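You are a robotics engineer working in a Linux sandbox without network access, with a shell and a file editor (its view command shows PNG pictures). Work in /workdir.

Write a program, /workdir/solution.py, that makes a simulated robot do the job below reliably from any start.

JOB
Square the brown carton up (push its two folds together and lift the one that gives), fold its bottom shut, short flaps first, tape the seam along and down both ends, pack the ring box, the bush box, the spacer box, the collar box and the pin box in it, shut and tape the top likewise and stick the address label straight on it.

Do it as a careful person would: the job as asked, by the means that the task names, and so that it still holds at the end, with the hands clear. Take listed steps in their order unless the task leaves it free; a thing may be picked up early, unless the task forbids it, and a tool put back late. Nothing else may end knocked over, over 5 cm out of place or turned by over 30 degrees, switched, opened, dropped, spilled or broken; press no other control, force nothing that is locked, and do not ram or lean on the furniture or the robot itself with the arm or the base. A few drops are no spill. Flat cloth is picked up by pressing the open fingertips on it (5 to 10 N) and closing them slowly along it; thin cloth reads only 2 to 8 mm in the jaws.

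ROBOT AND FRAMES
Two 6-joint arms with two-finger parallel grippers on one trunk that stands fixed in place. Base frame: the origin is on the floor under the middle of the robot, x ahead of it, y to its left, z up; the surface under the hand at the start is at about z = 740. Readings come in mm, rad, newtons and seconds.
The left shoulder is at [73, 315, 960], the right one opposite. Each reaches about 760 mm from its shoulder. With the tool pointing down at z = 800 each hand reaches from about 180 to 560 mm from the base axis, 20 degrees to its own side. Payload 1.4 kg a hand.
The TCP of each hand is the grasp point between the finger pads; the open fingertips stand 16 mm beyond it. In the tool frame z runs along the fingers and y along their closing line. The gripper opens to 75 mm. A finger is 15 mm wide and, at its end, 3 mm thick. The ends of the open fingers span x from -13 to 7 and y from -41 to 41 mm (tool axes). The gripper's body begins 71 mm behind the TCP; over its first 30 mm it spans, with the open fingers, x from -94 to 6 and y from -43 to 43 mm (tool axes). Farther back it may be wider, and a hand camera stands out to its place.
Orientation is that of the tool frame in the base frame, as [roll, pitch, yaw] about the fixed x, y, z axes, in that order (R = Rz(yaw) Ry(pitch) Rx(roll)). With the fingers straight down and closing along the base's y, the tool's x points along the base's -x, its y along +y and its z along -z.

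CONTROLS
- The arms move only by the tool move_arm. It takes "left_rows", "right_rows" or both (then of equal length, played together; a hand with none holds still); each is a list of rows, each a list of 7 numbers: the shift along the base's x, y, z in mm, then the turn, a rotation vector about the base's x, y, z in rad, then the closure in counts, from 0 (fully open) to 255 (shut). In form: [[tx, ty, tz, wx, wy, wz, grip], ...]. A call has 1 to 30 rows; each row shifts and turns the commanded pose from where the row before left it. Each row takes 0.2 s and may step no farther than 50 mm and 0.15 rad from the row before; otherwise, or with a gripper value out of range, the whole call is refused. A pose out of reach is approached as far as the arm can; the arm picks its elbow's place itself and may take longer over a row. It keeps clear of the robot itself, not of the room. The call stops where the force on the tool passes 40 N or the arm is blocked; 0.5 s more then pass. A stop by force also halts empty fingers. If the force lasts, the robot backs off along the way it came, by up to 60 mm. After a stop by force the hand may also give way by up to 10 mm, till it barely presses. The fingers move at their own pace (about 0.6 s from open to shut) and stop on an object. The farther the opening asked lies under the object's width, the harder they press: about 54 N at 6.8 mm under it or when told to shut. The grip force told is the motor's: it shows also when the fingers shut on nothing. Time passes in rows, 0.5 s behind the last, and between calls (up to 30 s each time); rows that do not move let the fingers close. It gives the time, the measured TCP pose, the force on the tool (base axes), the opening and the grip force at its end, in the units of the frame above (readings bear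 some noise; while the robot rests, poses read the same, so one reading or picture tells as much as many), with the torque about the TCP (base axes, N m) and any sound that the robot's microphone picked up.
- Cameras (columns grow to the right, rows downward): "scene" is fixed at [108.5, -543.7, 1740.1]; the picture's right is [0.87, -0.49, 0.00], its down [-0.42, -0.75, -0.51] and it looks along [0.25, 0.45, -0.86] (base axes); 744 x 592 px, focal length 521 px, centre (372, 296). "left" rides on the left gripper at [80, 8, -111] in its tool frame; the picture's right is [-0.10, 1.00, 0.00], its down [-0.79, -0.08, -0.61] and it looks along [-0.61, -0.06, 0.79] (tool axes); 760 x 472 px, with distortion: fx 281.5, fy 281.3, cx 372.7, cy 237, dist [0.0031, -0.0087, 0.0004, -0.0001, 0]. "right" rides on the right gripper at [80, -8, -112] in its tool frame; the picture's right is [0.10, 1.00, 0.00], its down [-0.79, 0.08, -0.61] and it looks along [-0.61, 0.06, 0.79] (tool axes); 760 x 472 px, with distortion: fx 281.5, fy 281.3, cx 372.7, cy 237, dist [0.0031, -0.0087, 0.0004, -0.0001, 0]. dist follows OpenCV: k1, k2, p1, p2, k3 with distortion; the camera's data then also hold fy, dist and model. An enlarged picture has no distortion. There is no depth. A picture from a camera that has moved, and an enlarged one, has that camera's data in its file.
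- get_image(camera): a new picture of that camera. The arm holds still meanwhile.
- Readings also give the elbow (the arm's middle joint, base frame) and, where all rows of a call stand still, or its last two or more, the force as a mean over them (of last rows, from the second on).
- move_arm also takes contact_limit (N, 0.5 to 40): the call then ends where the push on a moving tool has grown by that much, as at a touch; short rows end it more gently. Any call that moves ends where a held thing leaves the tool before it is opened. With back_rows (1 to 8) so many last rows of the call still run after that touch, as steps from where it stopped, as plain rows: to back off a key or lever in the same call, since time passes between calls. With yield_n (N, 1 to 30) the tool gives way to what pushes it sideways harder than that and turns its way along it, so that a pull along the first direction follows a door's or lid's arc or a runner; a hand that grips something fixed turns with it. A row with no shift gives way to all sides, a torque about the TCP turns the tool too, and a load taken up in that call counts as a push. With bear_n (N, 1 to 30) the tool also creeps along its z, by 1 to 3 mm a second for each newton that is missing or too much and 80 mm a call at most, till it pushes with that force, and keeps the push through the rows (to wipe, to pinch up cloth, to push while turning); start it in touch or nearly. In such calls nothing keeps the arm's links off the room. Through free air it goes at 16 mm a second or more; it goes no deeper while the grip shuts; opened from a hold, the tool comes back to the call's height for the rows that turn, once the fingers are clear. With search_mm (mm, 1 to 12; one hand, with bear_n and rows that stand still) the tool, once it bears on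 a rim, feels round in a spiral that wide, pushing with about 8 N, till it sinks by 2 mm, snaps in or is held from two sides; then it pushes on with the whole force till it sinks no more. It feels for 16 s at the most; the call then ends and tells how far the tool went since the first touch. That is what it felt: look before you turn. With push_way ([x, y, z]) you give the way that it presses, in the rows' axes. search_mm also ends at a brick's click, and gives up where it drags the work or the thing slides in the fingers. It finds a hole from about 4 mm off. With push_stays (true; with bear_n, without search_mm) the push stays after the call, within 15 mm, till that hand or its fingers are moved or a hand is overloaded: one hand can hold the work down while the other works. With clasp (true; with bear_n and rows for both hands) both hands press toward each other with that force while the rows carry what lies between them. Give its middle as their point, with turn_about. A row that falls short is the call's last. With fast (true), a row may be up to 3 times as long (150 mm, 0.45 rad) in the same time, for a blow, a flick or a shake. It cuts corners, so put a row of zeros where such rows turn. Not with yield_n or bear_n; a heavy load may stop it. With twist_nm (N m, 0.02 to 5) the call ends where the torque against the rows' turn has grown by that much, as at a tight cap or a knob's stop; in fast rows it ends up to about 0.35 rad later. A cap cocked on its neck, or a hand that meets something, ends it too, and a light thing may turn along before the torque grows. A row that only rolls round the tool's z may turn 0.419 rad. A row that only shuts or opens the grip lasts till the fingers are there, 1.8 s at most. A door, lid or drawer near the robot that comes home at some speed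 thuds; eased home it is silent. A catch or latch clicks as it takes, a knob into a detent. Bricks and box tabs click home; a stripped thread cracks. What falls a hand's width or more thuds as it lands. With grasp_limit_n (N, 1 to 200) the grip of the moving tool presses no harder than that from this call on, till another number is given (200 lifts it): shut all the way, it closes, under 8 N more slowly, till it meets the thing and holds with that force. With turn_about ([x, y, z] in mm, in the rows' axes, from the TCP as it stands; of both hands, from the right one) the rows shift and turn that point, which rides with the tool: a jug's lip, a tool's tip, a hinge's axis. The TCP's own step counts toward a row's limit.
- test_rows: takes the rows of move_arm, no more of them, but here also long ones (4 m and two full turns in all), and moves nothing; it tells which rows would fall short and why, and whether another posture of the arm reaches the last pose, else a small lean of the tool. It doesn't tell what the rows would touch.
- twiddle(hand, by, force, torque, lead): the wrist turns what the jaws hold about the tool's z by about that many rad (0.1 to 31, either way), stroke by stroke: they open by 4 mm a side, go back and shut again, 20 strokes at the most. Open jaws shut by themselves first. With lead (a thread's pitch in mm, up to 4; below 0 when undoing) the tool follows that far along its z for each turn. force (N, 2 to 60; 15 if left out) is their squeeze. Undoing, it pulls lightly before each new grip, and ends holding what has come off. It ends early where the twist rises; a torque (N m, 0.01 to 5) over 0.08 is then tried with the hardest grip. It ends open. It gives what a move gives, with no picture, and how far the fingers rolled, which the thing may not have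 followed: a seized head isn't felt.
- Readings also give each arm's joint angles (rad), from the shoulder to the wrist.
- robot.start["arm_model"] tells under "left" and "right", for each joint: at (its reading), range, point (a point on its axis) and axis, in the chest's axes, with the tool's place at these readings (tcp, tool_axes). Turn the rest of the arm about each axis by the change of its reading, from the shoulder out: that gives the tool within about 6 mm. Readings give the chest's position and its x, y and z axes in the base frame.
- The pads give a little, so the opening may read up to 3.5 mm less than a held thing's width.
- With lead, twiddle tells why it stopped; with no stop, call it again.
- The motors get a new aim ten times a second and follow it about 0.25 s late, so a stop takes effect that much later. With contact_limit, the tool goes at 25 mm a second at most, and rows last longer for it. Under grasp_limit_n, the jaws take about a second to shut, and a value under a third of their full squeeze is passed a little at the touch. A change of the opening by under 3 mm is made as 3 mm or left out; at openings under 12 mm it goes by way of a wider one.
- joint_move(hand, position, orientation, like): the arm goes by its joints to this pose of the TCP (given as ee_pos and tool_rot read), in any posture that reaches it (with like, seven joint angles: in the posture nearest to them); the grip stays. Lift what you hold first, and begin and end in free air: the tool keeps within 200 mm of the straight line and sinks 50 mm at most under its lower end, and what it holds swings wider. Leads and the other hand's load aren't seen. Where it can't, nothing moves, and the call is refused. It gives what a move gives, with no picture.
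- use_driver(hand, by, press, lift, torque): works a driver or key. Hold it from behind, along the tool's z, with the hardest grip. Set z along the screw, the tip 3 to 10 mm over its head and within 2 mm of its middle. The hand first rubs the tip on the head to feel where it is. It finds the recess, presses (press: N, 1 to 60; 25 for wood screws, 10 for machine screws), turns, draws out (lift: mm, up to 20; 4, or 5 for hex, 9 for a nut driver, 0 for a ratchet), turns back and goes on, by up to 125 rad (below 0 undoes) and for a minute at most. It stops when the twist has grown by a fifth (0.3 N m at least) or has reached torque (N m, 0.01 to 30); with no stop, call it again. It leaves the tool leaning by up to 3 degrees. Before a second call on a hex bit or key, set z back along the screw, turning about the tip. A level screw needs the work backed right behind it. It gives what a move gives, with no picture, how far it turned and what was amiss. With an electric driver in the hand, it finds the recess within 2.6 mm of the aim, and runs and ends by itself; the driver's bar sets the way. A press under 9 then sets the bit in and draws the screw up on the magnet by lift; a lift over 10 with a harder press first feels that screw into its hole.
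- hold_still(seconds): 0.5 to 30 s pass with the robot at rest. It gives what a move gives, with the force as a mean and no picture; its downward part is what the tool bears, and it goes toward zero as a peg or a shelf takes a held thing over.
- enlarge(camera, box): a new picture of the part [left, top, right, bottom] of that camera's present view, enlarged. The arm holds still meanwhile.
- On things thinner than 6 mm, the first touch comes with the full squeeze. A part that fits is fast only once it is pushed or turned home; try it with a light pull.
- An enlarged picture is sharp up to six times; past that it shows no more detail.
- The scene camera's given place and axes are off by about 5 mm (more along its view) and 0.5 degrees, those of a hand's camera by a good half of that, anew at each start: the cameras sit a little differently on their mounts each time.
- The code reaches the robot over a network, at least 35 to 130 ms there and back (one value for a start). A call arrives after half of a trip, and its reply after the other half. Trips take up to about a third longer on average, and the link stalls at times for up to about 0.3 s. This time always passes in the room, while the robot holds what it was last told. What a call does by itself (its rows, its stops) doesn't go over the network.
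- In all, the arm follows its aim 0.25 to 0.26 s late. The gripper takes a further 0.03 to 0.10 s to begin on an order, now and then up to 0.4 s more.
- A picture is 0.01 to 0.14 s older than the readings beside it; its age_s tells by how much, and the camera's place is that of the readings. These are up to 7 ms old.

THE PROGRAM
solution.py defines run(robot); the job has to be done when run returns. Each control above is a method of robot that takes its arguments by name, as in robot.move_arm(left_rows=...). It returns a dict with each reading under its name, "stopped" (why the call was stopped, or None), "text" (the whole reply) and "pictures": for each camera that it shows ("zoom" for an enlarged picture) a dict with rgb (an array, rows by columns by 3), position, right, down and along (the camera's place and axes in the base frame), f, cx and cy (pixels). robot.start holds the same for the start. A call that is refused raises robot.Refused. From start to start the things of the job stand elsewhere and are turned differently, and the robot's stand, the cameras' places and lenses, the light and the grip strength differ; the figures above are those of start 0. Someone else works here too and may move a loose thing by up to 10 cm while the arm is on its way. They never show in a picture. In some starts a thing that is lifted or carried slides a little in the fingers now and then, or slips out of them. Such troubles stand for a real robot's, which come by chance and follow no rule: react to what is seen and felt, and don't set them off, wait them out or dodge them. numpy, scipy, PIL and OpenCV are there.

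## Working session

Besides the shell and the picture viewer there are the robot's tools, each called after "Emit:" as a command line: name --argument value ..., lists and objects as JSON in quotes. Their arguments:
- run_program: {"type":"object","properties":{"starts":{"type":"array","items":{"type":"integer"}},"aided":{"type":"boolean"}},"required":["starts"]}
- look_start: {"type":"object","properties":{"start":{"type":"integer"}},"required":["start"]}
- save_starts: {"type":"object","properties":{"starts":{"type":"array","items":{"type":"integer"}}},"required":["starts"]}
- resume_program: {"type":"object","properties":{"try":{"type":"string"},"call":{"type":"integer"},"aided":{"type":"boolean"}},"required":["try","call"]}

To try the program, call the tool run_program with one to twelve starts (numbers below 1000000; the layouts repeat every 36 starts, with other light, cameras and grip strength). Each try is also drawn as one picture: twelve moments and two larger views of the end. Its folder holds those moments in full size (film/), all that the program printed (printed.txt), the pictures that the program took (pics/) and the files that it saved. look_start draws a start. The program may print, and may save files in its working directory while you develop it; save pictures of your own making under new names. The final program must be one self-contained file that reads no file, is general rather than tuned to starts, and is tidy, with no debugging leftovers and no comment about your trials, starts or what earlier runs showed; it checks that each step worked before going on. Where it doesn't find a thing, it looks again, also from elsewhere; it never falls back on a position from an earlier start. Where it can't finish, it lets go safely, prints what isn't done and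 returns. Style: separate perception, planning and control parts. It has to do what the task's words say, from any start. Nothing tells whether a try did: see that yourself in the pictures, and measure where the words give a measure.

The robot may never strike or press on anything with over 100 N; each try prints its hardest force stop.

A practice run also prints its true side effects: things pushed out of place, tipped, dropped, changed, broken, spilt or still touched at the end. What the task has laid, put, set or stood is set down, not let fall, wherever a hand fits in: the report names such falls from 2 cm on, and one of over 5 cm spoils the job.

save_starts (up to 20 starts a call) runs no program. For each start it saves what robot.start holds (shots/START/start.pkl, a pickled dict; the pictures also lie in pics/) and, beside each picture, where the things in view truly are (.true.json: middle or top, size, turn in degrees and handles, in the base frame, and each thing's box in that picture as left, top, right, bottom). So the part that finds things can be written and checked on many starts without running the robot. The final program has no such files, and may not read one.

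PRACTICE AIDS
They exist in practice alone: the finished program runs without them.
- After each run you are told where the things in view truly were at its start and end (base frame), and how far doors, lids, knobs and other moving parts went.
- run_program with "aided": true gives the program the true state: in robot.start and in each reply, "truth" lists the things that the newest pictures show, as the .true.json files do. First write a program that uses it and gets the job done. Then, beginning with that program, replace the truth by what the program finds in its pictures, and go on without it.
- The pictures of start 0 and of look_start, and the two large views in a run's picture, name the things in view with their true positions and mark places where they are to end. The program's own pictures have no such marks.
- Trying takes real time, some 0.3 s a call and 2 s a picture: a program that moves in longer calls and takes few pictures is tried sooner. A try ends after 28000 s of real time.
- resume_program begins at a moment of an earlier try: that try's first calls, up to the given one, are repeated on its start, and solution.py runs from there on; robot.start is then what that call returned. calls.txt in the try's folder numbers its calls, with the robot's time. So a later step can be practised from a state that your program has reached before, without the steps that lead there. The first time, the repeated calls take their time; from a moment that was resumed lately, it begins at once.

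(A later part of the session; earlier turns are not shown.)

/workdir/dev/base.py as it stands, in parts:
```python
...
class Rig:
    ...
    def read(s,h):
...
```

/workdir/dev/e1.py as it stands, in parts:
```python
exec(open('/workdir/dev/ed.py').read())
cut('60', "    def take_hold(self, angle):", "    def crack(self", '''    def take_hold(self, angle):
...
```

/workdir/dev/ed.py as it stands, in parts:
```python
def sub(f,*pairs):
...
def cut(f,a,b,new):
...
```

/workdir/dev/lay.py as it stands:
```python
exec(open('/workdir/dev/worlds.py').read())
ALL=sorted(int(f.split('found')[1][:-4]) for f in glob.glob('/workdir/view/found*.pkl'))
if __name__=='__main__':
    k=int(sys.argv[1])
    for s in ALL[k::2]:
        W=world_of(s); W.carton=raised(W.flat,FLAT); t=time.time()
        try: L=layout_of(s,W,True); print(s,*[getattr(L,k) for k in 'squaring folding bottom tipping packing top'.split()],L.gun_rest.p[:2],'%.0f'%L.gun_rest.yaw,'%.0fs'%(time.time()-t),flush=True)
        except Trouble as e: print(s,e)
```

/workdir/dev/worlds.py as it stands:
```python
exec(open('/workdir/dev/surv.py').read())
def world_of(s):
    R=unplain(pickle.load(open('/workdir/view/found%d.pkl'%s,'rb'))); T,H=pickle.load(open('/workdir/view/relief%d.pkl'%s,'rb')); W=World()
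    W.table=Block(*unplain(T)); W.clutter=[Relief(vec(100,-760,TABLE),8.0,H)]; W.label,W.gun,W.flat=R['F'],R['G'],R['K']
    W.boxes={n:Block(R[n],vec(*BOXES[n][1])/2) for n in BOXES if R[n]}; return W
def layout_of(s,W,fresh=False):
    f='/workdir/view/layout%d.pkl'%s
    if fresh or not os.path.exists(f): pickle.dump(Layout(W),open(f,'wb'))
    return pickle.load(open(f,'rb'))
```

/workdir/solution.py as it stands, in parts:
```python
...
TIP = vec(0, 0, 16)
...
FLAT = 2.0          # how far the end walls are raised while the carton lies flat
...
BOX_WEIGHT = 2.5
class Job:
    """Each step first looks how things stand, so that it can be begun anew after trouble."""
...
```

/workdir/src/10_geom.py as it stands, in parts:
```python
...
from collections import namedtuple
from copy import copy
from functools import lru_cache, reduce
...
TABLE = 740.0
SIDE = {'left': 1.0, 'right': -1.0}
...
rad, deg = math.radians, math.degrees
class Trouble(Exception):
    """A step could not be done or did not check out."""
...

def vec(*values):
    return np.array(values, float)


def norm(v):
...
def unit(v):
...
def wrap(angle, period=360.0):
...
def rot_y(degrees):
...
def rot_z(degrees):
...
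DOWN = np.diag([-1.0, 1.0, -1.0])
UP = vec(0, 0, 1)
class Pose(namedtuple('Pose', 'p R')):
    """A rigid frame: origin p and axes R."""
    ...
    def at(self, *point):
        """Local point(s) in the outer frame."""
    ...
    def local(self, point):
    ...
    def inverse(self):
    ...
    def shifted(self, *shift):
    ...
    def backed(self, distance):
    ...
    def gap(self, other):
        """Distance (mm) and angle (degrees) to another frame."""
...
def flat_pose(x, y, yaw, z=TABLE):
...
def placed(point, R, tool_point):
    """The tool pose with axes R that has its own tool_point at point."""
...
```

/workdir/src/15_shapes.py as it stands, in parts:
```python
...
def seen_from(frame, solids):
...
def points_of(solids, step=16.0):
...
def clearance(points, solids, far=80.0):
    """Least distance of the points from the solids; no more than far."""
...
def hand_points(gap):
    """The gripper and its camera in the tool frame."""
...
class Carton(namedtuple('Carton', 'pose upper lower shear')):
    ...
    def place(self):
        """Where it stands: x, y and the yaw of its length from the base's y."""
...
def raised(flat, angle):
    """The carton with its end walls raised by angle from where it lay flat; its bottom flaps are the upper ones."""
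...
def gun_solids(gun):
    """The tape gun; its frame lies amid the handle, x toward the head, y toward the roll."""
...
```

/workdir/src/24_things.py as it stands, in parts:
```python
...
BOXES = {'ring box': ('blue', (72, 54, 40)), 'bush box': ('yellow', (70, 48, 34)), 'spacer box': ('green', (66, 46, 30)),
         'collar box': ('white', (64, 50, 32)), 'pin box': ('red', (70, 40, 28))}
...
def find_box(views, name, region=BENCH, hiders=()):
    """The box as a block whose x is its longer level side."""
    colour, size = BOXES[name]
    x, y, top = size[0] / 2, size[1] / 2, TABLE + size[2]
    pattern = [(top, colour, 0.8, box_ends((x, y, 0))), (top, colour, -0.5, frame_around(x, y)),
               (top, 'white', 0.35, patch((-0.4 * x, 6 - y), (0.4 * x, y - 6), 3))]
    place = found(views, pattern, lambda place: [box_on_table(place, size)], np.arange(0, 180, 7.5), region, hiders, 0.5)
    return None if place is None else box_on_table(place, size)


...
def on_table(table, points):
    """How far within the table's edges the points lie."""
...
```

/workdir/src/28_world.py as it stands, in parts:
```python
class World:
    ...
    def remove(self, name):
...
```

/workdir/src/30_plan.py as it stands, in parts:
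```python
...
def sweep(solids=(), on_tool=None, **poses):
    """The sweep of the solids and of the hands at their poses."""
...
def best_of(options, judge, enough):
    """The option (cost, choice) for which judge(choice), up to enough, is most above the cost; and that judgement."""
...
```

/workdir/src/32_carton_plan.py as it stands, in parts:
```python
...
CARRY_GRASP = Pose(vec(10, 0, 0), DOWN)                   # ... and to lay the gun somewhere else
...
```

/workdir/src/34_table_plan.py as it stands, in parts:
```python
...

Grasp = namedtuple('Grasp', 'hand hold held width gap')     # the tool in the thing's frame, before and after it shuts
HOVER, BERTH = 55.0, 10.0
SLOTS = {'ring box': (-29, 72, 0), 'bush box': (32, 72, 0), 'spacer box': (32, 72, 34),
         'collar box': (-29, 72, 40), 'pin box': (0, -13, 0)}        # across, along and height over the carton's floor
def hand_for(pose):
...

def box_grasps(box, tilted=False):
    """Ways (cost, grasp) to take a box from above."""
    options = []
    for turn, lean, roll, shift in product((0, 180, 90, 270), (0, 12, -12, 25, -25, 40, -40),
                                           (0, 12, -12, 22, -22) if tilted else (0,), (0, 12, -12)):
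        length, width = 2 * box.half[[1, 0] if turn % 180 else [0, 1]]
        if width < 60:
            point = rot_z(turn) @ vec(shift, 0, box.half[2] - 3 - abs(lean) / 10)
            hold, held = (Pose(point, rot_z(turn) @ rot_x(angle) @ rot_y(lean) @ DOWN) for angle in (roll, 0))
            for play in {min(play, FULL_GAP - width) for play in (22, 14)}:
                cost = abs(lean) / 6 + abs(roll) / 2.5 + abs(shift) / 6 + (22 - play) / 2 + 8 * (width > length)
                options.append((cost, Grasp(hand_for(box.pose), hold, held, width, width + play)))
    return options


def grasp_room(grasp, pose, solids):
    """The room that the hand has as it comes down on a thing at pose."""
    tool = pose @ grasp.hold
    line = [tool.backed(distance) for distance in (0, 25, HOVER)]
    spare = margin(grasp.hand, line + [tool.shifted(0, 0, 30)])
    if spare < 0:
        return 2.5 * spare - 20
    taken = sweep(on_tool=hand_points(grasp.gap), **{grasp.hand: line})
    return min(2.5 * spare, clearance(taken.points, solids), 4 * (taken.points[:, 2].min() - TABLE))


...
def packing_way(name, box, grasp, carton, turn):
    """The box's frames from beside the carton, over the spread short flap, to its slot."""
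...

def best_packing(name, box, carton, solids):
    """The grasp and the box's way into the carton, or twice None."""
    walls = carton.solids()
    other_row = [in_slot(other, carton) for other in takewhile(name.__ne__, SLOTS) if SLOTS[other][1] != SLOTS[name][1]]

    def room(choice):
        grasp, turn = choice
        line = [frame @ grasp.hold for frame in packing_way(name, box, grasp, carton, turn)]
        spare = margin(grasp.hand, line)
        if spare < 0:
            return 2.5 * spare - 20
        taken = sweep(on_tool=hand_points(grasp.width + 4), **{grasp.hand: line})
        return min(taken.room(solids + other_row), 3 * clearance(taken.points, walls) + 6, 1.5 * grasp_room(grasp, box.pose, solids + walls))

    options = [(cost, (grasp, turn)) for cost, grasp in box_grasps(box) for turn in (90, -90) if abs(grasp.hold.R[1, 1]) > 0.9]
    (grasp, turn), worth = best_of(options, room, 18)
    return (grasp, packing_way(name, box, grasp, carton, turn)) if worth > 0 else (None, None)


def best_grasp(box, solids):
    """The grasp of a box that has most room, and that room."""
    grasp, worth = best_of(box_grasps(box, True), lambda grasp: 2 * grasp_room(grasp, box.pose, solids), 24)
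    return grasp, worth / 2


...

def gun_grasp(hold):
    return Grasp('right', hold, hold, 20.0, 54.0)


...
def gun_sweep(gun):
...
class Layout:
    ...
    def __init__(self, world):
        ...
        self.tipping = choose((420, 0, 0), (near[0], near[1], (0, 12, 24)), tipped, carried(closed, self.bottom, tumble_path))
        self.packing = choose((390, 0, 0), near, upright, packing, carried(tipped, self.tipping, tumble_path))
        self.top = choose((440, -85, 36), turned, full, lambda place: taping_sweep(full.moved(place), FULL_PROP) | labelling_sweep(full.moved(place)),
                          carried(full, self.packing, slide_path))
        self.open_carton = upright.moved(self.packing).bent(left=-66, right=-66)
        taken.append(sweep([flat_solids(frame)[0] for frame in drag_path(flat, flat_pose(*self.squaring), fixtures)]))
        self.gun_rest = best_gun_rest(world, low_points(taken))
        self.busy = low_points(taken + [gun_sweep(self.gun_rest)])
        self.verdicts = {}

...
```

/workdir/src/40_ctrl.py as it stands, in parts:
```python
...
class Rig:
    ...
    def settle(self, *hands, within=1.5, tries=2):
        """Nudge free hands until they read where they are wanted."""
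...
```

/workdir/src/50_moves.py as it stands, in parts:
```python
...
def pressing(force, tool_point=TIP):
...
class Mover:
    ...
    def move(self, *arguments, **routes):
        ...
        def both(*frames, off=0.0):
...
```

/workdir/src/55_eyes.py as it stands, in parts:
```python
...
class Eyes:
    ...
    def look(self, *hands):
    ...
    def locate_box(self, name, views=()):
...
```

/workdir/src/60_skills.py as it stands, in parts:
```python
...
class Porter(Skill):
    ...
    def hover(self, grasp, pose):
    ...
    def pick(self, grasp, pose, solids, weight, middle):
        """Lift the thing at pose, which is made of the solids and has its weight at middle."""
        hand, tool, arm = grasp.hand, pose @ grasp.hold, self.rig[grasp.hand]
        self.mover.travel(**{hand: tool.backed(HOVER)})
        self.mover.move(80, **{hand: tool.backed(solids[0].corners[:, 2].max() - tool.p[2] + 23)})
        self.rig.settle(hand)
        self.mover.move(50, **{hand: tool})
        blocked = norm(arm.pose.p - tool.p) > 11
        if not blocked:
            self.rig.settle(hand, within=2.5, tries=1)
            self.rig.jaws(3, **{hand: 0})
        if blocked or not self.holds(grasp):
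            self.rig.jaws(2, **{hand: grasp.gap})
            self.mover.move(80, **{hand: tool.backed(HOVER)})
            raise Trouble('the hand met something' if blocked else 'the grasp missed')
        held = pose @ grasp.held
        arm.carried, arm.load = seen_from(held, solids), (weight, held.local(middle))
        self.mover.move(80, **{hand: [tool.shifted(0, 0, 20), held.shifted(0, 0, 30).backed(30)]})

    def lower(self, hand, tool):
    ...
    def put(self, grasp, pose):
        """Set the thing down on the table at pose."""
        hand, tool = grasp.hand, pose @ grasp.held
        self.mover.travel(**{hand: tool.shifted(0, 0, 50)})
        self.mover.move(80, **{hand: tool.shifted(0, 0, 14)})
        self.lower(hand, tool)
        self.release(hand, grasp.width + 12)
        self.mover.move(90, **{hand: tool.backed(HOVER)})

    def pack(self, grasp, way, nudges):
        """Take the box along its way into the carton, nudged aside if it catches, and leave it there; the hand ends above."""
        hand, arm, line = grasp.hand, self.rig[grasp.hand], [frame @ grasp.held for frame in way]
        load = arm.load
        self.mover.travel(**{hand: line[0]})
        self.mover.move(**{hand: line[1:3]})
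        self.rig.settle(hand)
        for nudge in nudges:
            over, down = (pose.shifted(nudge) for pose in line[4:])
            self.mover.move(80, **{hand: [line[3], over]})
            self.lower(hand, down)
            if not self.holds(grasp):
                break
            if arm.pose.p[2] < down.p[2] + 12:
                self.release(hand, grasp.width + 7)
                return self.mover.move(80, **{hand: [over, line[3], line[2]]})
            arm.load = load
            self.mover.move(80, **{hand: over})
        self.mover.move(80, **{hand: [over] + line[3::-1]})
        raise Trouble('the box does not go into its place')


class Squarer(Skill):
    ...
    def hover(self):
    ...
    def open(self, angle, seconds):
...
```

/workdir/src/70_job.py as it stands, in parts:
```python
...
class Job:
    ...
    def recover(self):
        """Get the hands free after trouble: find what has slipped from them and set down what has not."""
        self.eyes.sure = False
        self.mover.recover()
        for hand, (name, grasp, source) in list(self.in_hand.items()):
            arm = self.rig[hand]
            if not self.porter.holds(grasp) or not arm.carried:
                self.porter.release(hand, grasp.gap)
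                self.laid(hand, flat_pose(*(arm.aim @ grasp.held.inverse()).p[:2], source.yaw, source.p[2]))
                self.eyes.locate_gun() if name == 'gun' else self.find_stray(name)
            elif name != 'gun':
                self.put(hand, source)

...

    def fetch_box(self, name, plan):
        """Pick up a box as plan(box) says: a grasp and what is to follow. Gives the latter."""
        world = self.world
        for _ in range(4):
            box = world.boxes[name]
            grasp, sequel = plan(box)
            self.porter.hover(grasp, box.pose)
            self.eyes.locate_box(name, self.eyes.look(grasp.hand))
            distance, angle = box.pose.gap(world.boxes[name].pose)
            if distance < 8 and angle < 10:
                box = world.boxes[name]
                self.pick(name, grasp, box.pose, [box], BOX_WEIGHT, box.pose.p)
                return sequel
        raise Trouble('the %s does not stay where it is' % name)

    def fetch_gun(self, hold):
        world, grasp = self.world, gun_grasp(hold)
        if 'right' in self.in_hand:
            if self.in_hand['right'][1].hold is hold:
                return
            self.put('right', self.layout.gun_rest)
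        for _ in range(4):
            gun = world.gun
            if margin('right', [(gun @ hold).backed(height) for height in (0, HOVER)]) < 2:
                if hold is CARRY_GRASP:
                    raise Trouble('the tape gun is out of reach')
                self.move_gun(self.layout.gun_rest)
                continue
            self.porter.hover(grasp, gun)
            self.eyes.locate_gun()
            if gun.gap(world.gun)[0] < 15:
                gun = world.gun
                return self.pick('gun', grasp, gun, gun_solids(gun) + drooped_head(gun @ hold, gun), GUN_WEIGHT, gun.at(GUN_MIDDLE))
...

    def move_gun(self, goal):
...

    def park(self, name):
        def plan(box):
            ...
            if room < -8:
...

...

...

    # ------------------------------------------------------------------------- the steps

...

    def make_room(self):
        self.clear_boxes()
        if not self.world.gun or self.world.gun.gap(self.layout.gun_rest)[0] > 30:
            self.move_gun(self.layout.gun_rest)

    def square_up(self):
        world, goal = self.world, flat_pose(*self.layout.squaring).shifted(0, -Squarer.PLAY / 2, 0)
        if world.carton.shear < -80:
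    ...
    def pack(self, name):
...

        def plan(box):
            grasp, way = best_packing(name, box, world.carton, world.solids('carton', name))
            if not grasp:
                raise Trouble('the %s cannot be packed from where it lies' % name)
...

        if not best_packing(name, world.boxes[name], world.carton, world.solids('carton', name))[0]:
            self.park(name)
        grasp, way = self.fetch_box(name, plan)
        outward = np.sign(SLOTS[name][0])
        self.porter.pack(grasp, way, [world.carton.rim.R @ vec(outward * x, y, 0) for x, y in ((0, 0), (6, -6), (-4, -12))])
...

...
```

```bash
cd /workdir && cat > /tmp/e4.py <<'EOF'
exec(open('/workdir/dev/ed.py').read())
sub('34',"Grasp = namedtuple('Grasp', 'hand hold held width gap')     # the tool in the thing's frame, before and after it shuts",
"Grasp = namedtuple('Grasp', 'hand hold width gap')      # hold: the tool in the thing's frame",
" for cost, grasp in box_grasps(box) for turn in (90, -90) if abs(grasp.hold.R[1, 1]) > 0.9]"," for cost, grasp in box_grasps(box) for turn in (90, -90)]",
"Grasp('right', hold, hold, 20.0, 54.0)","Grasp('right', hold, 20.0, 54.0)")
cut('34',"def box_grasps(","def grasp_room(",'''def box_grasps(box):
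    """Ways (cost, grasp) to take a box from above, across its width."""
    width = 2 * box.half[1]
    return [(abs(lean) / 6 + abs(shift) / 6 + (21 - play) / 2,
             Grasp(hand_for(box.pose), Pose(vec(shift, 0, box.half[2] - 3 - abs(lean) / 10), rot_z(turn) @ rot_y(lean) @ DOWN), width, width + play))
            for turn, lean, shift, play in product((0, 180), (0, 12, -12, 25, -25, 40, -40), (0, 12, -12), (21, 14))]


''')
cut('34',"def best_grasp(","def gun_grasp(",'''def best_grasp(box, solids, most_cost=math.inf):
    """The grasp of a box that has most room, and that room."""
    options = [option for option in box_grasps(box) if option[0] <= most_cost]
    grasp, worth = best_of(options, lambda grasp: 2 * grasp_room(grasp, box.pose, solids), 24)
    return grasp, worth / 2


def best_drawing(box, table, solids):
    """Where shut fingertips can press on a box, and the frame that they draw it to so that it can be grasped."""
    hand, top = hand_for(box.pose), box.pose.at(0, 0, box.half[2])

    def gain(shift):
        stops = [box._replace(pose=box.pose.shifted(share * shift)) for share in (0.25, 0.5, 0.75, 1)]
        least = min(clearance(points_of(stops), solids) + 4, on_table(table, points_of(stops)).min())
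        return best_grasp(stops[-1], solids, 4.5)[1] if least > 0 else least - 1000

    def room(touch):
        taken = sweep(on_tool=hand_points(0), **{hand: [touch.backed(far).shifted(share * shift) for far in (0, HOVER) for share in (0, 0.5, 1)]})
        return min(taken.room(solids), 10 * (taken.points[:, 2].min() - top[2] + 7))

    shift, _ = best_of([(far / 20, rot_z(way) @ vec(far, 0, 0)) for way, far in product(range(0, 360, 30), (30, 55, 85, 120, 160))], gain, 12)
    touch, worth = best_of([(lean / 8, placed(top, rot_z(way) @ rot_y(-lean) @ DOWN @ rot_z(spin), TIP))
                            for lean, way, spin in product((10, 25, 38, 50), range(0, 360, 30), range(0, 360, 45))], room, 20)
    if worth < 0:
        raise Trouble('the hand cannot get at the box')
    return Grasp(hand, box.pose.inverse() @ touch, 0, 0), box.pose.shifted(shift)


def best_parking(box, grasp, table, solids, busy):
    """A frame on the table, clear of the busy points, where the grasped box can be left and grasped upright again."""
    grasp = grasp._replace(gap=grasp.width + 12)
    side, height, options = SIDE[grasp.hand], TABLE + box.half[2], []
    for x, y in product(range(200, 600, 14), range(130, 680, 14)):
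        middle = vec(x, side * y, height)
        if on_table(table, middle) > 25 and clearance(middle[None], solids) > 25 and np.linalg.norm(busy - middle, axis=1).min() > 28:
            cost = norm(middle - box.pose.p) / 200 + abs(math.hypot(x - 60, y - 300) - 330) / 50
            options += [(cost + abs(wrap(yaw - box.pose.yaw)) / 100, flat_pose(x, side * y, yaw, height)) for yaw in range(0, 360, 30)]

    def room(pose):
        there = box._replace(pose=pose)
        points = there.points()
        least = min(on_table(table, points).min() + 8, there.distance(busy).min() - BERTH, clearance(points, solids))
        if least < 0:
            return least - 20
        return min(least + 6, grasp_room(grasp, pose, solids), best_grasp(there, solids, 0)[1])

    pose, worth = best_of(options, room, 16) if options else (None, -1)
    if worth < 0:
        raise Crowded('there is no free place for the box')
    return pose


''')
cut('34',"        self.verdicts = {}",None,'''
    def in_way(self, box):
        return box.distance(self.busy).min() < BERTH - 4
''')
sub('10','''def vec(''','''class Crowded(Trouble):
    """There is no room to set a thing down."""


def vec(''')
sub('60',"""        held = pose @ grasp.held
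        arm.carried, arm.load = seen_from(held, solids), (weight, held.local(middle))
        self.mover.move(80, **{hand: [tool.shifted(0, 0, 20), held.shifted(0, 0, 30).backed(30)]})
""",'''        arm.carried, arm.load = seen_from(tool, solids), (weight, tool.local(middle))
        self.mover.move(80, **{hand: [tool.shifted(0, 0, 20), tool.shifted(0, 0, 30).backed(30)]})

    def draw(self, touch, pose, goal):
        """Press the fingertips on the box at pose and draw it over the table to the goal."""
        hand, start, end = touch.hand, pose @ touch.hold, goal @ touch.hold
        self.mover.move(80, **{hand: start.backed(18)})
        self.rig.settle(hand)
        self.mover.move(40, **{hand: start.backed(4)})
        self.mover.move(30, push={hand: pressing(-7 * UP)}, rest=1, **{hand: start})
        self.mover.move(60, push={hand: pressing(3 * unit(end.p - start.p) - 7 * UP)}, **{hand: end})
        self.mover.move(60, **{hand: [end.shifted(0, 0, 10), end.backed(HOVER)]})
''',"grasp.hand, pose @ grasp.held","grasp.hand, pose @ grasp.hold","[frame @ grasp.held for","[frame @ grasp.hold for")
sub('70',"(arm.aim @ grasp.held.inverse())","(arm.aim @ grasp.hold.inverse())")
cut('70',"    def fetch_box(","    def fetch_gun(",'''    def reach_box(self, name, plan):
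        """Take a hand over a box as plan(box) says: with a grasp, and what is to follow. Gives both."""
        world = self.world
        for _ in range(4):
            box = world.boxes[name]
            grasp, sequel = plan(box)
            self.porter.hover(grasp, box.pose)
            self.eyes.locate_box(name, self.eyes.look(grasp.hand))
            distance, angle = box.pose.gap(world.boxes[name].pose)
            if distance < 8 and angle < 10:
                return grasp, sequel
        raise Trouble('the %s does not stay where it is' % name)

    def pick_box(self, name, grasp):
        box = self.world.boxes[name]
        self.pick(name, grasp, box.pose, [box], BOX_WEIGHT, box.pose.p)

''')
cut('70',"    def park(","    # ------------------------------------------------------------------------- the steps",'''    def move_box(self, name, busy):
        """Park a box clear of the busy points; if it cannot be grasped where it lies, only draw it out from there."""
        world = self.world

        def plan(box):
            solids = world.solids(name)
            grasp, room = best_grasp(box, solids)
            if room < 3:
                return best_drawing(box, world.table, solids)
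            return grasp, best_parking(box, grasp, world.table, solids, busy)

        grasp, goal = self.reach_box(name, plan)
        if grasp.width:
            self.pick_box(name, grasp)
            self.put(grasp.hand, goal)
        else:
            self.porter.draw(grasp, world.boxes[name].pose, goal)
            world.boxes[name] = world.boxes[name]._replace(pose=goal)
            self.eyes.locate_box(name, self.eyes.look(grasp.hand))

    def clear_boxes(self):
        """Park the boxes that lie in the way, the freest first."""
        world = self.world
        for _ in range(2 * len(BOXES)):
            names = [name for name, box in world.boxes.items() if self.layout.in_way(box)]
            if not names:
                break
            self.move_box(max(names, key=lambda name: best_grasp(world.boxes[name], world.solids(name))[1]), self.layout.busy)

    def make_packable(self, name, carton, busy):
        """Move a box if it could not be packed into the carton from where it lies."""
        for _ in range(3):
            if best_packing(name, self.world.boxes[name], carton, self.world.solids('carton', name))[0]:
                break
            self.move_box(name, busy)

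''')
sub('70',"""        self.clear_boxes()
        if not self.world.gun or""","""        self.clear_boxes()
        for name in SLOTS:
            with suppress(Crowded):
                self.make_packable(name, self.layout.open_carton, self.layout.busy)
        self.clear_boxes()
        if not self.world.gun or""",
"""        if not best_packing(name, world.boxes[name], world.carton, world.solids('carton', name))[0]:
            self.park(name)
        grasp, way = self.fetch_box(name, plan)
""","""        self.make_packable(name, world.carton, points_of(world.carton.solids()))
        grasp, way = self.reach_box(name, plan)
        self.pick_box(name, grasp)
""")
sub('10',"from copy import copy","from contextlib import suppress\nfrom copy import copy")
sub('24',"region, hiders, 0.5)","region, hiders, 0.5, (0, 90))")
EOF
python3 /tmp/e4.py; grep -n "\.held\|upright_grasps\|misplaced\|fetch_box\|\.park(" src/*.py dev/dev.py
cat > dev/room.py <<'EOF'
exec(open('/workdir/dev/lay.py').read().split("if __name__")[0])
# offline: make room and pack by plan only
def sim(s,seed=0):
    W=world_of(s); W.carton=raised(W.flat,FLAT); L=layout_of(s,W); j=Job.__new__(Job); j.world,j.layout,j.in_hand=W,L,{}; log=[]
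    if seed:
        d=np.random.default_rng(seed+100*s); n=list(BOXES)[d.integers(4)]
        while True:
            a=d.uniform(0,360); b=W.boxes[n]._replace(pose=W.boxes[n].pose.shifted(rot_z(a)@vec(d.uniform(50,90),0,0)))
            if clearance(b.points(),W.solids(n))>5 and on_table(W.table,b.points()).min()>10: W.boxes[n]=b; break
    def reach_box(name,plan):
        g,goal=plan(W.boxes[name]); log.append('%s%s>%.0f,%.0f'%(name[0],'' if g.width else ' DRAW lean %.0f by %.0f'%(deg(math.acos(-g.hold.R[2,2])),norm(goal.p-W.boxes[name].pose.p)),*goal.p[:2])); W.boxes[name]=W.boxes[name]._replace(pose=goal); return g,goal
    class N:
        def __getattr__(s,k): return lambda *a,**k: None
    j.reach_box=reach_box; j.porter=j.eyes=N(); j.pick_box=j.put=lambda *a: None
    def mg(goal): log.append('gun %.0f'%gun_sweep(W.gun).room(W.solids('gun'))); W.gun=goal
    j.move_gun=mg; t=time.time()
    try:
        j.make_room(); W.carton=L.open_carton; log.append('|')
        for n in SLOTS:
            j.make_packable(n,W.carton,points_of(W.carton.solids())); g,_=best_packing(n,W.boxes[n],W.carton,W.solids('carton',n))
            log.append('%s:%s'%(n[0],'%.0f'%grasp_room(g,W.boxes[n].pose,W.solids(n)) if g else 'FAIL')); W.remove(n)
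    except Trouble as e: log.append('TROUBLE %s'%e)
    print(s,seed,' '.join(log),'%.0fs'%(time.time()-t),flush=True)
if __name__=='__main__':
    for s in ALL[int(sys.argv[1])::2]:
        for seed in map(int,sys.argv[2:]): sim(s,seed)
EOF
export OMP_NUM_THREADS=1; (python3 dev/room.py 0 0 > /tmp/l0 2>&1 & python3 dev/room.py 1 0 > /tmp/l1 2>&1; wait); sort -n /tmp/l0 /tmp/l1
```

```text
0 0 p>270,-550 r>354,354 gun -137 | r:16 b:27 s:9 c:12 p:3 4s
1 0 r>354,508 gun -107 | r:51 b:16 s:9 c:42 p DRAW lean 10 by 30>527,-468 p:13 3s
2 0 p>298,-536 r>382,382 s>312,438 b>312,326 c>396,452 r DRAW lean 10 by 30>382,352 r>382,368 gun -121 | r:8 b:28 s:15 c:12 p:4 5s
3 0 p>410,-438 s>256,564 gun -147 | r:31 b:29 s:29 c:12 p:6 3s
4 0 p>298,-522 s>340,452 gun -152 | r:34 b:20 s:44 c:20 p:1 3s
5 0 r>284,550 gun -136 | r:19 b:10 s:25 c:52 p:10 2s
6 0 p>452,-480 s>326,494 r>312,340 gun -128 | r:19 b:5 s:44 c:6 p:22 5s
7 0 r>312,508 b>424,396 gun -93 | r:38 b:8 s:31 c:2 p:18 4s
8 0 p>228,-508 r>256,242 gun -154 | r:11 b:9 s:5 c:27 p:5 5s
9 0 s>256,550 gun -132 | r:26 b:19 s:20 c:14 p:11 2s
10 0 r>326,438 s>256,256 b>452,312 gun -70 | r:17 b:8 s:24 c:26 p:6 4s
11 0 r>368,410 gun -148 | r:16 b:20 s:4 c:13 p:22 3s
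12 0 p>494,-424 b>382,396 gun -137 | r:33 b:22 s:6 c:16 p:5 4s
13 0 s>312,424 r>284,536 c DRAW lean 10 by 30>389,444 gun -141 | r:16 b:21 s:7 c:11 p:13 6s
14 0 r>368,354 s DRAW lean 38 by 120>600,234 s>354,522 gun -114 | r:21 b:19 s:32 c:12 p:18 5s
16 0 p>354,-452 c DRAW lean 10 by 30>380,295 c>242,550 gun -144 | r:13 b:6 s:11 c:47 p:22 5s
17 0 r>396,382 p>480,-438 s>326,564 gun -123 | r:19 b:14 s:44 c:21 p:18 4s
18 0 r>340,480 c>480,382 s DRAW lean 25 by 55>622,156 gun -128 | r:45 b:26 s:13 c:18 p:17 4s
19 0 r>340,382 p>298,-522 s>466,326 gun -119 | r:22 b:15 s:19 c:16 p>452,-382 p:21 6s
21 0 p>480,-452 s>326,494 r>396,410 b DRAW lean 10 by 30>316,407 gun -136 | r:17 b:16 s:30 c:36 p:3 6s
22 0 r>340,354 p>410,-452 s>284,284 gun -98 | r:10 b:17 s:12 c:6 p:15 5s
23 0 p>340,-480 s>214,354 r>242,242 gun -124 | r:11 b:31 s:16 c:35 p:16 6s
```

```bash
cd /workdir && cat > /tmp/e5.py <<'EOF'
exec(open('/workdir/dev/ed.py').read())
sub('34','''def best_parking(box, grasp, table, solids, busy):
    """A frame on the table, clear of the busy points, where the grasped box can be left and grasped upright again."""
    grasp = grasp._replace(gap=grasp.width + 12)
''','''def best_parking(name, grasp, world, gun_rest, busy):
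    """A frame on the table, clear of the busy points, where the grasped box can be left and it and the others can be grasped."""
    box, table, solids = world.boxes[name], world.table, world.solids(name) + gun_solids(gun_rest)
    grasp = grasp._replace(gap=grasp.width + 12)
    others = [(other.pose, best_grasp(other, world.solids(name, key))[0]) for key, other in world.boxes.items() if key != name]
    fingers = [(pose @ other.hold).at(hand_points(other.gap)) for pose, other in others]
''',"""        return min(least + 6, grasp_room(grasp, pose, solids), best_grasp(there, solids, 0)[1])
""","""        return min(least + 6, grasp_room(grasp, pose, solids), best_grasp(there, solids, 0)[1],
                   *(max(2, there.distance(points).min()) for points in fingers))
""",'''def best_packing(name, box, carton, solids):
    """The grasp and the box's way into the carton, or twice None."""''','''def best_packing(name, box, carton, solids):
    """The grasp, the box's way into the carton and the room that they have."""''',
"    return (grasp, packing_way(name, box, grasp, carton, turn)) if worth > 0 else (None, None)","    return grasp, packing_way(name, box, grasp, carton, turn), worth")
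sub('70',"""            solids = world.solids(name)
            grasp, room = best_grasp(box, solids)
            if room < 3:
                return best_drawing(box, world.table, solids)
            return grasp, best_parking(box, grasp, world.table, solids, busy)
""","""            grasp, room = best_grasp(box, world.solids(name))
            if room < 3:
                return best_drawing(box, world.table, world.solids(name))
            return grasp, best_parking(name, grasp, world, self.layout.gun_rest, busy)
""",'''        """Move a box if it could not be packed into the carton from where it lies."""
        for _ in range(3):
            if best_packing(name, self.world.boxes[name], carton, self.world.solids('carton', name))[0]:
                break
            self.move_box(name, busy)
''','''        """If there is little room to pack a box into the carton from where it lies, move it, given a free place."""
        with suppress(Crowded):
            for wanted in (6, 3, 0):
                if best_packing(name, self.world.boxes[name], carton, self.world.solids('carton', name))[2] < wanted:
                    self.move_box(name, busy)
''',"""        for name in SLOTS:
            with suppress(Crowded):
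                self.make_packable(name, self.layout.open_carton, self.layout.busy)
        self.clear_boxes()
        if not self.world.gun or self.world.gun.gap(self.layout.gun_rest)[0] > 30:
            self.move_gun(self.layout.gun_rest)
""","""        if not self.world.gun or self.world.gun.gap(self.layout.gun_rest)[0] > 30:
            self.move_gun(self.layout.gun_rest)
        for name in SLOTS:
            self.make_packable(name, self.layout.open_carton, self.layout.busy)
""","""            grasp, way = best_packing(name, box, world.carton, world.solids('carton', name))
            if not grasp:""","""            grasp, way, room = best_packing(name, box, world.carton, world.solids('carton', name))
            if room < -2:""")
sub('70',"""            for wanted in (6, 3, 0):
                if best_packing(name, self.world.boxes[name], carton, self.world.solids('carton', name))[2] < wanted:
                    self.move_box(name, busy)
""","""            for wanted in (6, 3, 0):
                if best_packing(name, self.world.boxes[name], carton, self.world.solids('carton', name))[2] > wanted:
                    break
                self.move_box(name, busy)
""")
sub('dev/room.py',"g,_=best_packing","g,_,w=best_packing","'%.0f'%grasp_room(g,W.boxes[n].pose,W.solids(n)) if g else 'FAIL'","'%.0f'%w","log.append('gun %.0f'%gun_sweep(W.gun).room(W.solids('gun')))","log.append('gun %.0f'%sweep((),hand_points(54),right=[W.gun@CARRY_GRASP]).room(W.solids('gun'))); W.gun=goal")
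EOF
python3 /tmp/e5.py; export OMP_NUM_THREADS=1; (python3 dev/room.py 0 0 1 2 > /tmp/l0 2>&1 & python3 dev/room.py 1 0 1 2 > /tmp/l1 2>&1; wait); sort -n /tmp/l0 /tmp/l1 | awk '$2==0 || /TROUBLE|:-|DRAW/'
```

```text
0 0 p>256,-494 r>298,536 gun 51 | r:15 b:7 s:13 c:19 p:8 5s
1 0 r>354,536 gun 61 p DRAW lean 10 by 30>527,-468 | r:15 b:9 s:14 c:21 p:8 3s
1 1 r>354,396 gun 61 p DRAW lean 10 by 30>527,-468 | r:15 b:9 s:14 c:21 p:8 4s
1 2 r>354,382 gun 61 p DRAW lean 10 by 30>527,-468 | r:15 b:9 s:14 c:21 p:8 4s
2 0 p>298,-494 r>382,382 s>312,438 b>312,326 c>382,452 gun 50 r DRAW lean 10 by 30>382,352 | r:15 b:9 s:10 c:21 p:8 6s
2 1 p>298,-494 r>382,382 b>312,438 s>312,326 c>382,452 gun 50 r DRAW lean 10 by 30>382,352 | r:15 b:9 s:18 c:21 p:8 6s
2 2 p>298,-494 s>382,396 b>312,354 r>326,438 TROUBLE there is no free place for the box 3s
3 0 p>452,-466 s>256,564 gun 64 | r:15 b:7 s:18 c:17 p:8 4s
4 0 p>466,-452 s>340,452 gun 12 | r:15 b:9 s:18 c:21 p:8 4s
5 0 r>298,326 gun 64 | r:15 b:9 s:18 c:21 p:8 3s
6 0 p>466,-480 s>312,508 r>312,340 gun 38 | r:15 b:9 s:18 c:9 p:8 6s
7 0 r>312,522 b>466,326 gun 64 c>326,340 | r:15 b:9 s:18 c:21 p:8 8s
8 0 p>214,-494 r>214,452 gun 29 | r:15 b:8 s:8 c:21 p:6 14s
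9 0 s>256,550 gun 49 p>382,-452 | r:15 b:9 s:18 c:21 p:8 3s
10 0 r>326,466 s>256,256 b>452,312 gun 52 | r:15 b:9 s:18 c:21 p:8 6s
11 0 r>354,396 gun 52 s>298,312 | r:15 b:9 s:18 c:19 p:8 7s
12 0 p>494,-424 b>382,396 gun 62 | r:15 b:9 s:8 c:21 p:8 4s
12 2 p>494,-424 b>382,396 gun 62 s DRAW lean 25 by 85>622,257 | r:15 b:9 s:14 c:21 p:8 4s
13 0 s>312,424 r>284,536 gun 36 c DRAW lean 10 by 30>389,444 | r:15 b:7 s:11 c:17 p:8 6s
13 1 s>326,326 gun 36 c DRAW lean 10 by 120>284,470 | r:10 b DRAW lean 10 by 55>216,522 b:7 s:18 c:21 p:8 7s
13 2 s>312,424 r>298,312 gun 36 c DRAW lean 10 by 30>389,444 | r:15 b:7 s:11 c:17 p:8 9s
14 0 r>354,340 gun 64 s DRAW lean 38 by 120>600,234 | r:15 b:10 s DRAW lean 10 by 30>615,260 s>382,368 s:18 c:18 p:8 6s
14 1 r>354,340 gun 64 s DRAW lean 38 by 120>600,234 | r:15 b:10 s DRAW lean 25 by 55>573,282 s:18 c:10 p:8 6s
14 2 gun 64 s DRAW lean 38 by 120>600,234 | r:15 b:10 s DRAW lean 10 by 30>615,260 s>382,368 s:18 c:18 p:8 5s
16 0 p>354,-466 c DRAW lean 10 by 30>380,295 c>242,550 gun 57 | r:15 b:9 s:16 c:21 p:8 6s
16 1 p>354,-466 c DRAW lean 10 by 30>380,295 c>242,550 gun 57 b DRAW lean 10 by 30>255,283 | r:15 b:9 s:16 c:21 p:8 6s
16 2 p>354,-466 c DRAW lean 10 by 30>380,295 c>242,550 gun 57 | r:15 b:9 s:16 c:21 p:8 5s
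17 0 r>396,382 p>480,-438 s>396,564 gun 27 | r:15 b:9 s:18 c:21 p:8 4s
18 0 r>326,494 c>480,382 gun 26 s DRAW lean 25 by 55>622,156 | r:15 b:9 s:14 c:21 p:8 5s
18 1 r>326,494 c>480,382 gun 26 s DRAW lean 25 by 55>622,156 | r:15 b:9 s:14 c:21 p:8 5s
18 2 r>326,494 c>480,382 gun 26 s DRAW lean 25 by 55>622,156 | r:15 b:9 s:14 c:21 p:8 4s
19 0 r>326,536 p>466,-424 s>340,368 gun 42 | r:15 b:9 s:18 c:21 p:8 4s
21 0 p>522,-494 s>326,494 r>424,382 gun 37 | r:15 b:9 s:18 c:15 p:8 7s
21 1 p>522,-494 s>312,508 r>312,396 gun 37 b DRAW lean 10 by 30>403,393 | r:15 b:8 s:18 c:15 p:8 7s
22 0 r>256,256 p>410,-452 s>340,354 gun 1 | r:15 b:7 s:18 c:9 p:8 8s
23 0 p>340,-480 s>214,354 r>242,242 gun 24 | r:15 b:9 s:18 c:21 p:8 7s
23 1 p>340,-480 s>256,494 r>242,242 gun 24 c DRAW lean 10 by 30>327,319 | r:15 b:9 s:18 c:21 p:8 5s
```

```bash
cd /workdir && cat > /tmp/e6.py <<'EOF'
exec(open('/workdir/dev/ed.py').read())
sub('34','''def best_parking(name, grasp, world, gun_rest, busy):
    """A frame on the table, clear of the busy points, where the grasped box can be left and it and the others can be grasped."""
''','''def best_parking(name, grasp, world, gun_rest, busy):
    """A frame on the table, clear of the busy points, where the grasped box can be left, and the room there.

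    The room counts as slight if that box or another thing would be hard to grasp afterwards."""
''',"""    fingers = [(pose @ other.hold).at(hand_points(other.gap)) for pose, other in others]
""","""    others += [(gun, gun_grasp(CARRY_GRASP)) for gun in (world.gun, gun_rest) if gun]
    fingers = np.vstack([(pose @ other.hold).at(hand_points(other.gap)) for pose, other in others])
""","""        return min(least + 6, grasp_room(grasp, pose, solids), best_grasp(there, solids, 0)[1],
                   *(max(2, there.distance(points).min()) for points in fingers))

    pose, worth = best_of(options, room, 16) if options else (None, -1)
    if worth < 0:
        raise Crowded('there is no free place for the box')
    return pose
""","""        later = min(best_grasp(there, solids, 0)[1], there.distance(fingers).min())
        return min(least + 6, grasp_room(grasp, pose, solids), max(later, 1))

    return best_of(options, room, 16)
""")
sub('70',"def move_box(self, name, busy):","def move_box(self, name, busy, least_room=0):",
"""            return grasp, best_parking(name, grasp, world, self.layout.gun_rest, busy)
""","""            goal, room = best_parking(name, grasp, world, self.layout.gun_rest, busy)
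            if room < least_room:
                raise Crowded('there is no free place for the ' + name)
            return grasp, goal
""","                self.move_box(name, busy)\n","                self.move_box(name, busy, 3)\n")
EOF
python3 /tmp/e6.py; export OMP_NUM_THREADS=1; (python3 dev/room.py 0 0 2 3 4 > /tmp/l0 2>&1 & python3 dev/room.py 1 0 2 3 4 > /tmp/l1 2>&1; wait); sort -n /tmp/l0 /tmp/l1 | awk '/TROUBLE|:-|:[0-3] |Error|gun [-0-5] / || $1==2'; for d in runs/091_*; do tail -1 $d/calls.txt | cut -d' ' -f2; done | tr '\n' ' '; cat dev/build.py
```

```text
2 0 p>298,-494 r>382,382 s>312,438 b>312,326 c>368,452 gun 50 s DRAW lean 10 by 30>312,408 s DRAW lean 10 by 30>312,438 s DRAW lean 10 by 30>312,408 c DRAW lean 10 by 30>398,452 c DRAW lean 10 by 30>368,452 c DRAW lean 10 by 30>398,452 | r:8 b:9 s:18 c:21 p:8 9s
2 2 p>298,-494 s>382,396 b>312,354 r>326,438 c>550,298 gun 50 s DRAW lean 10 by 85>382,311 c>396,396 | r:15 b:9 s:18 c:21 p:8 8s
2 3 p>298,-494 b>340,438 s>312,368 r>410,368 c>410,452 gun 50 b>312,452 | r:10 b:9 s:18 c:12 p:8 8s
2 4 b>340,438 p>298,-494 r>312,326 s>396,368 c>410,452 gun 50 | r:15 b:9 s:18 c:12 p:8 7s
10 3 b>326,452 r>256,256 s>550,144 gun 52 s>550,144 s>550,144 s>550,144 | r:15 b:9 s DRAW lean 10 by 30>535,118 TROUBLE the hand cannot get at the box 16s
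10 4 r>326,466 b>256,256 s>550,144 gun 52 s>550,144 s>550,144 s>550,144 | r:15 b:9 s DRAW lean 10 by 30>535,118 TROUBLE the hand cannot get at the box 17s
811.6 413.0 78.2 210.8 350.2 79.0 225.9 872.1 1535.8 328.6 import sys,glob,pickle,base64
# build.py LAST [extra.py|-] [run_start call]
last=int(sys.argv[1]); res=''
if len(sys.argv)>3:
    d=glob.glob('/workdir/runs/%s'%sys.argv[3]); assert len(d)==1,d
    log=pickle.load(open(d[0]+'/log.pkl','rb')); res=base64.b64encode(pickle.dumps((log['static'],log['states'][int(sys.argv[4])]))).decode(); print(d[0],len(res))
src=''.join(open(f).read() for f in sorted(glob.glob('/workdir/src/*.py')))
src+='\nLAST=%d\nRESUME=%r\n'%(last,res)+open('/workdir/dev/dev.py').read()
if len(sys.argv)>2 and sys.argv[2]!='-':
    for e in sys.argv[2].split(','): src+=open('/workdir/dev/%s.py'%e).read()
open('/workdir/solution.py','w').write(src); compile(src,'solution.py','exec')
```

```bash
cd /workdir && cat > /tmp/e7.py <<'EOF'
exec(open('/workdir/dev/ed.py').read())
sub('34',"def best_parking(name, grasp, world, gun_rest, busy):","def best_parking(name, grasp, world, layout, busy):",
"world.solids(name) + gun_solids(gun_rest)","world.solids(name) + gun_solids(layout.gun_rest)","for gun in (world.gun, gun_rest) if","for gun in (world.gun, layout.gun_rest) if",
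"""best_grasp(there, solids, 0)[1], there.distance(fingers).min())
        return min(least + 6, grasp_room(grasp, pose, solids), max(later, 1))""","""best_grasp(there, solids + layout.open_carton.solids(), 2)[1], there.distance(fingers).min())
        return min(least + 6, grasp_room(grasp, pose, solids), max(later, 2 + later / 10))""",
"""    shift, _ = best_of([(far / 20,""","""    shift, gained = best_of([(far / 20,""","""    if worth < 0:
        raise Trouble('the hand cannot get at the box')""","""    if worth < 0 or gained < 5:
        raise Crowded('the hand cannot get at the box')""")
sub('70',"world, self.layout.gun_rest, busy)","world, self.layout, busy)")
sub('10','"""There is no room to set a thing down."""','"""There is no room to move a thing."""')
EOF
python3 /tmp/e7.py; export OMP_NUM_THREADS=1; (python3 dev/room.py 0 0 2 3 4 > /tmp/l0 2>&1 & python3 dev/room.py 1 0 2 3 4 > /tmp/l1 2>&1; wait); sort -n /tmp/l0 /tmp/l1 | awk '/TROUBLE|:-|:[0-3] |Error|gun [-0-5] / || $1==2 || $1==10'; python3 dev/build.py 2 -
```

```text
2 0 p>298,-494 r>382,382 s>312,438 b>312,326 c>382,452 gun 50 | r:8 b:9 s DRAW lean 10 by 30>312,408 s:18 c:21 p:8 8s
2 2 p>298,-494 s>382,396 b>312,354 r>312,452 c>550,298 gun 50 s>396,382 c>396,452 | r:12 b:9 s:10 c:21 p:8 11s
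2 3 p>298,-494 b>340,438 s>312,368 r>410,368 c>410,452 gun 50 b>312,452 | r:10 b:9 s:18 c:12 p:8 10s
2 4 b>340,438 p>298,-494 r>312,326 s>396,368 c>410,452 gun 50 | r:15 b:9 s:18 c:12 p:8 9s
10 0 r>326,466 s>256,256 b>550,130 gun 52 | r:15 b:8 s:18 c:21 p:8 8s
10 2 s>326,452 r>256,256 b>550,130 gun 52 | r:15 b:8 s:18 c:21 p:8 7s
10 3 b>326,452 r>256,256 s>452,312 gun 52 | r:15 b:9 s:18 c:21 p:8 10s
10 4 r>326,466 b>550,130 s>256,256 gun 52 | r:15 b:8 s:18 c:21 p:8 8s
```

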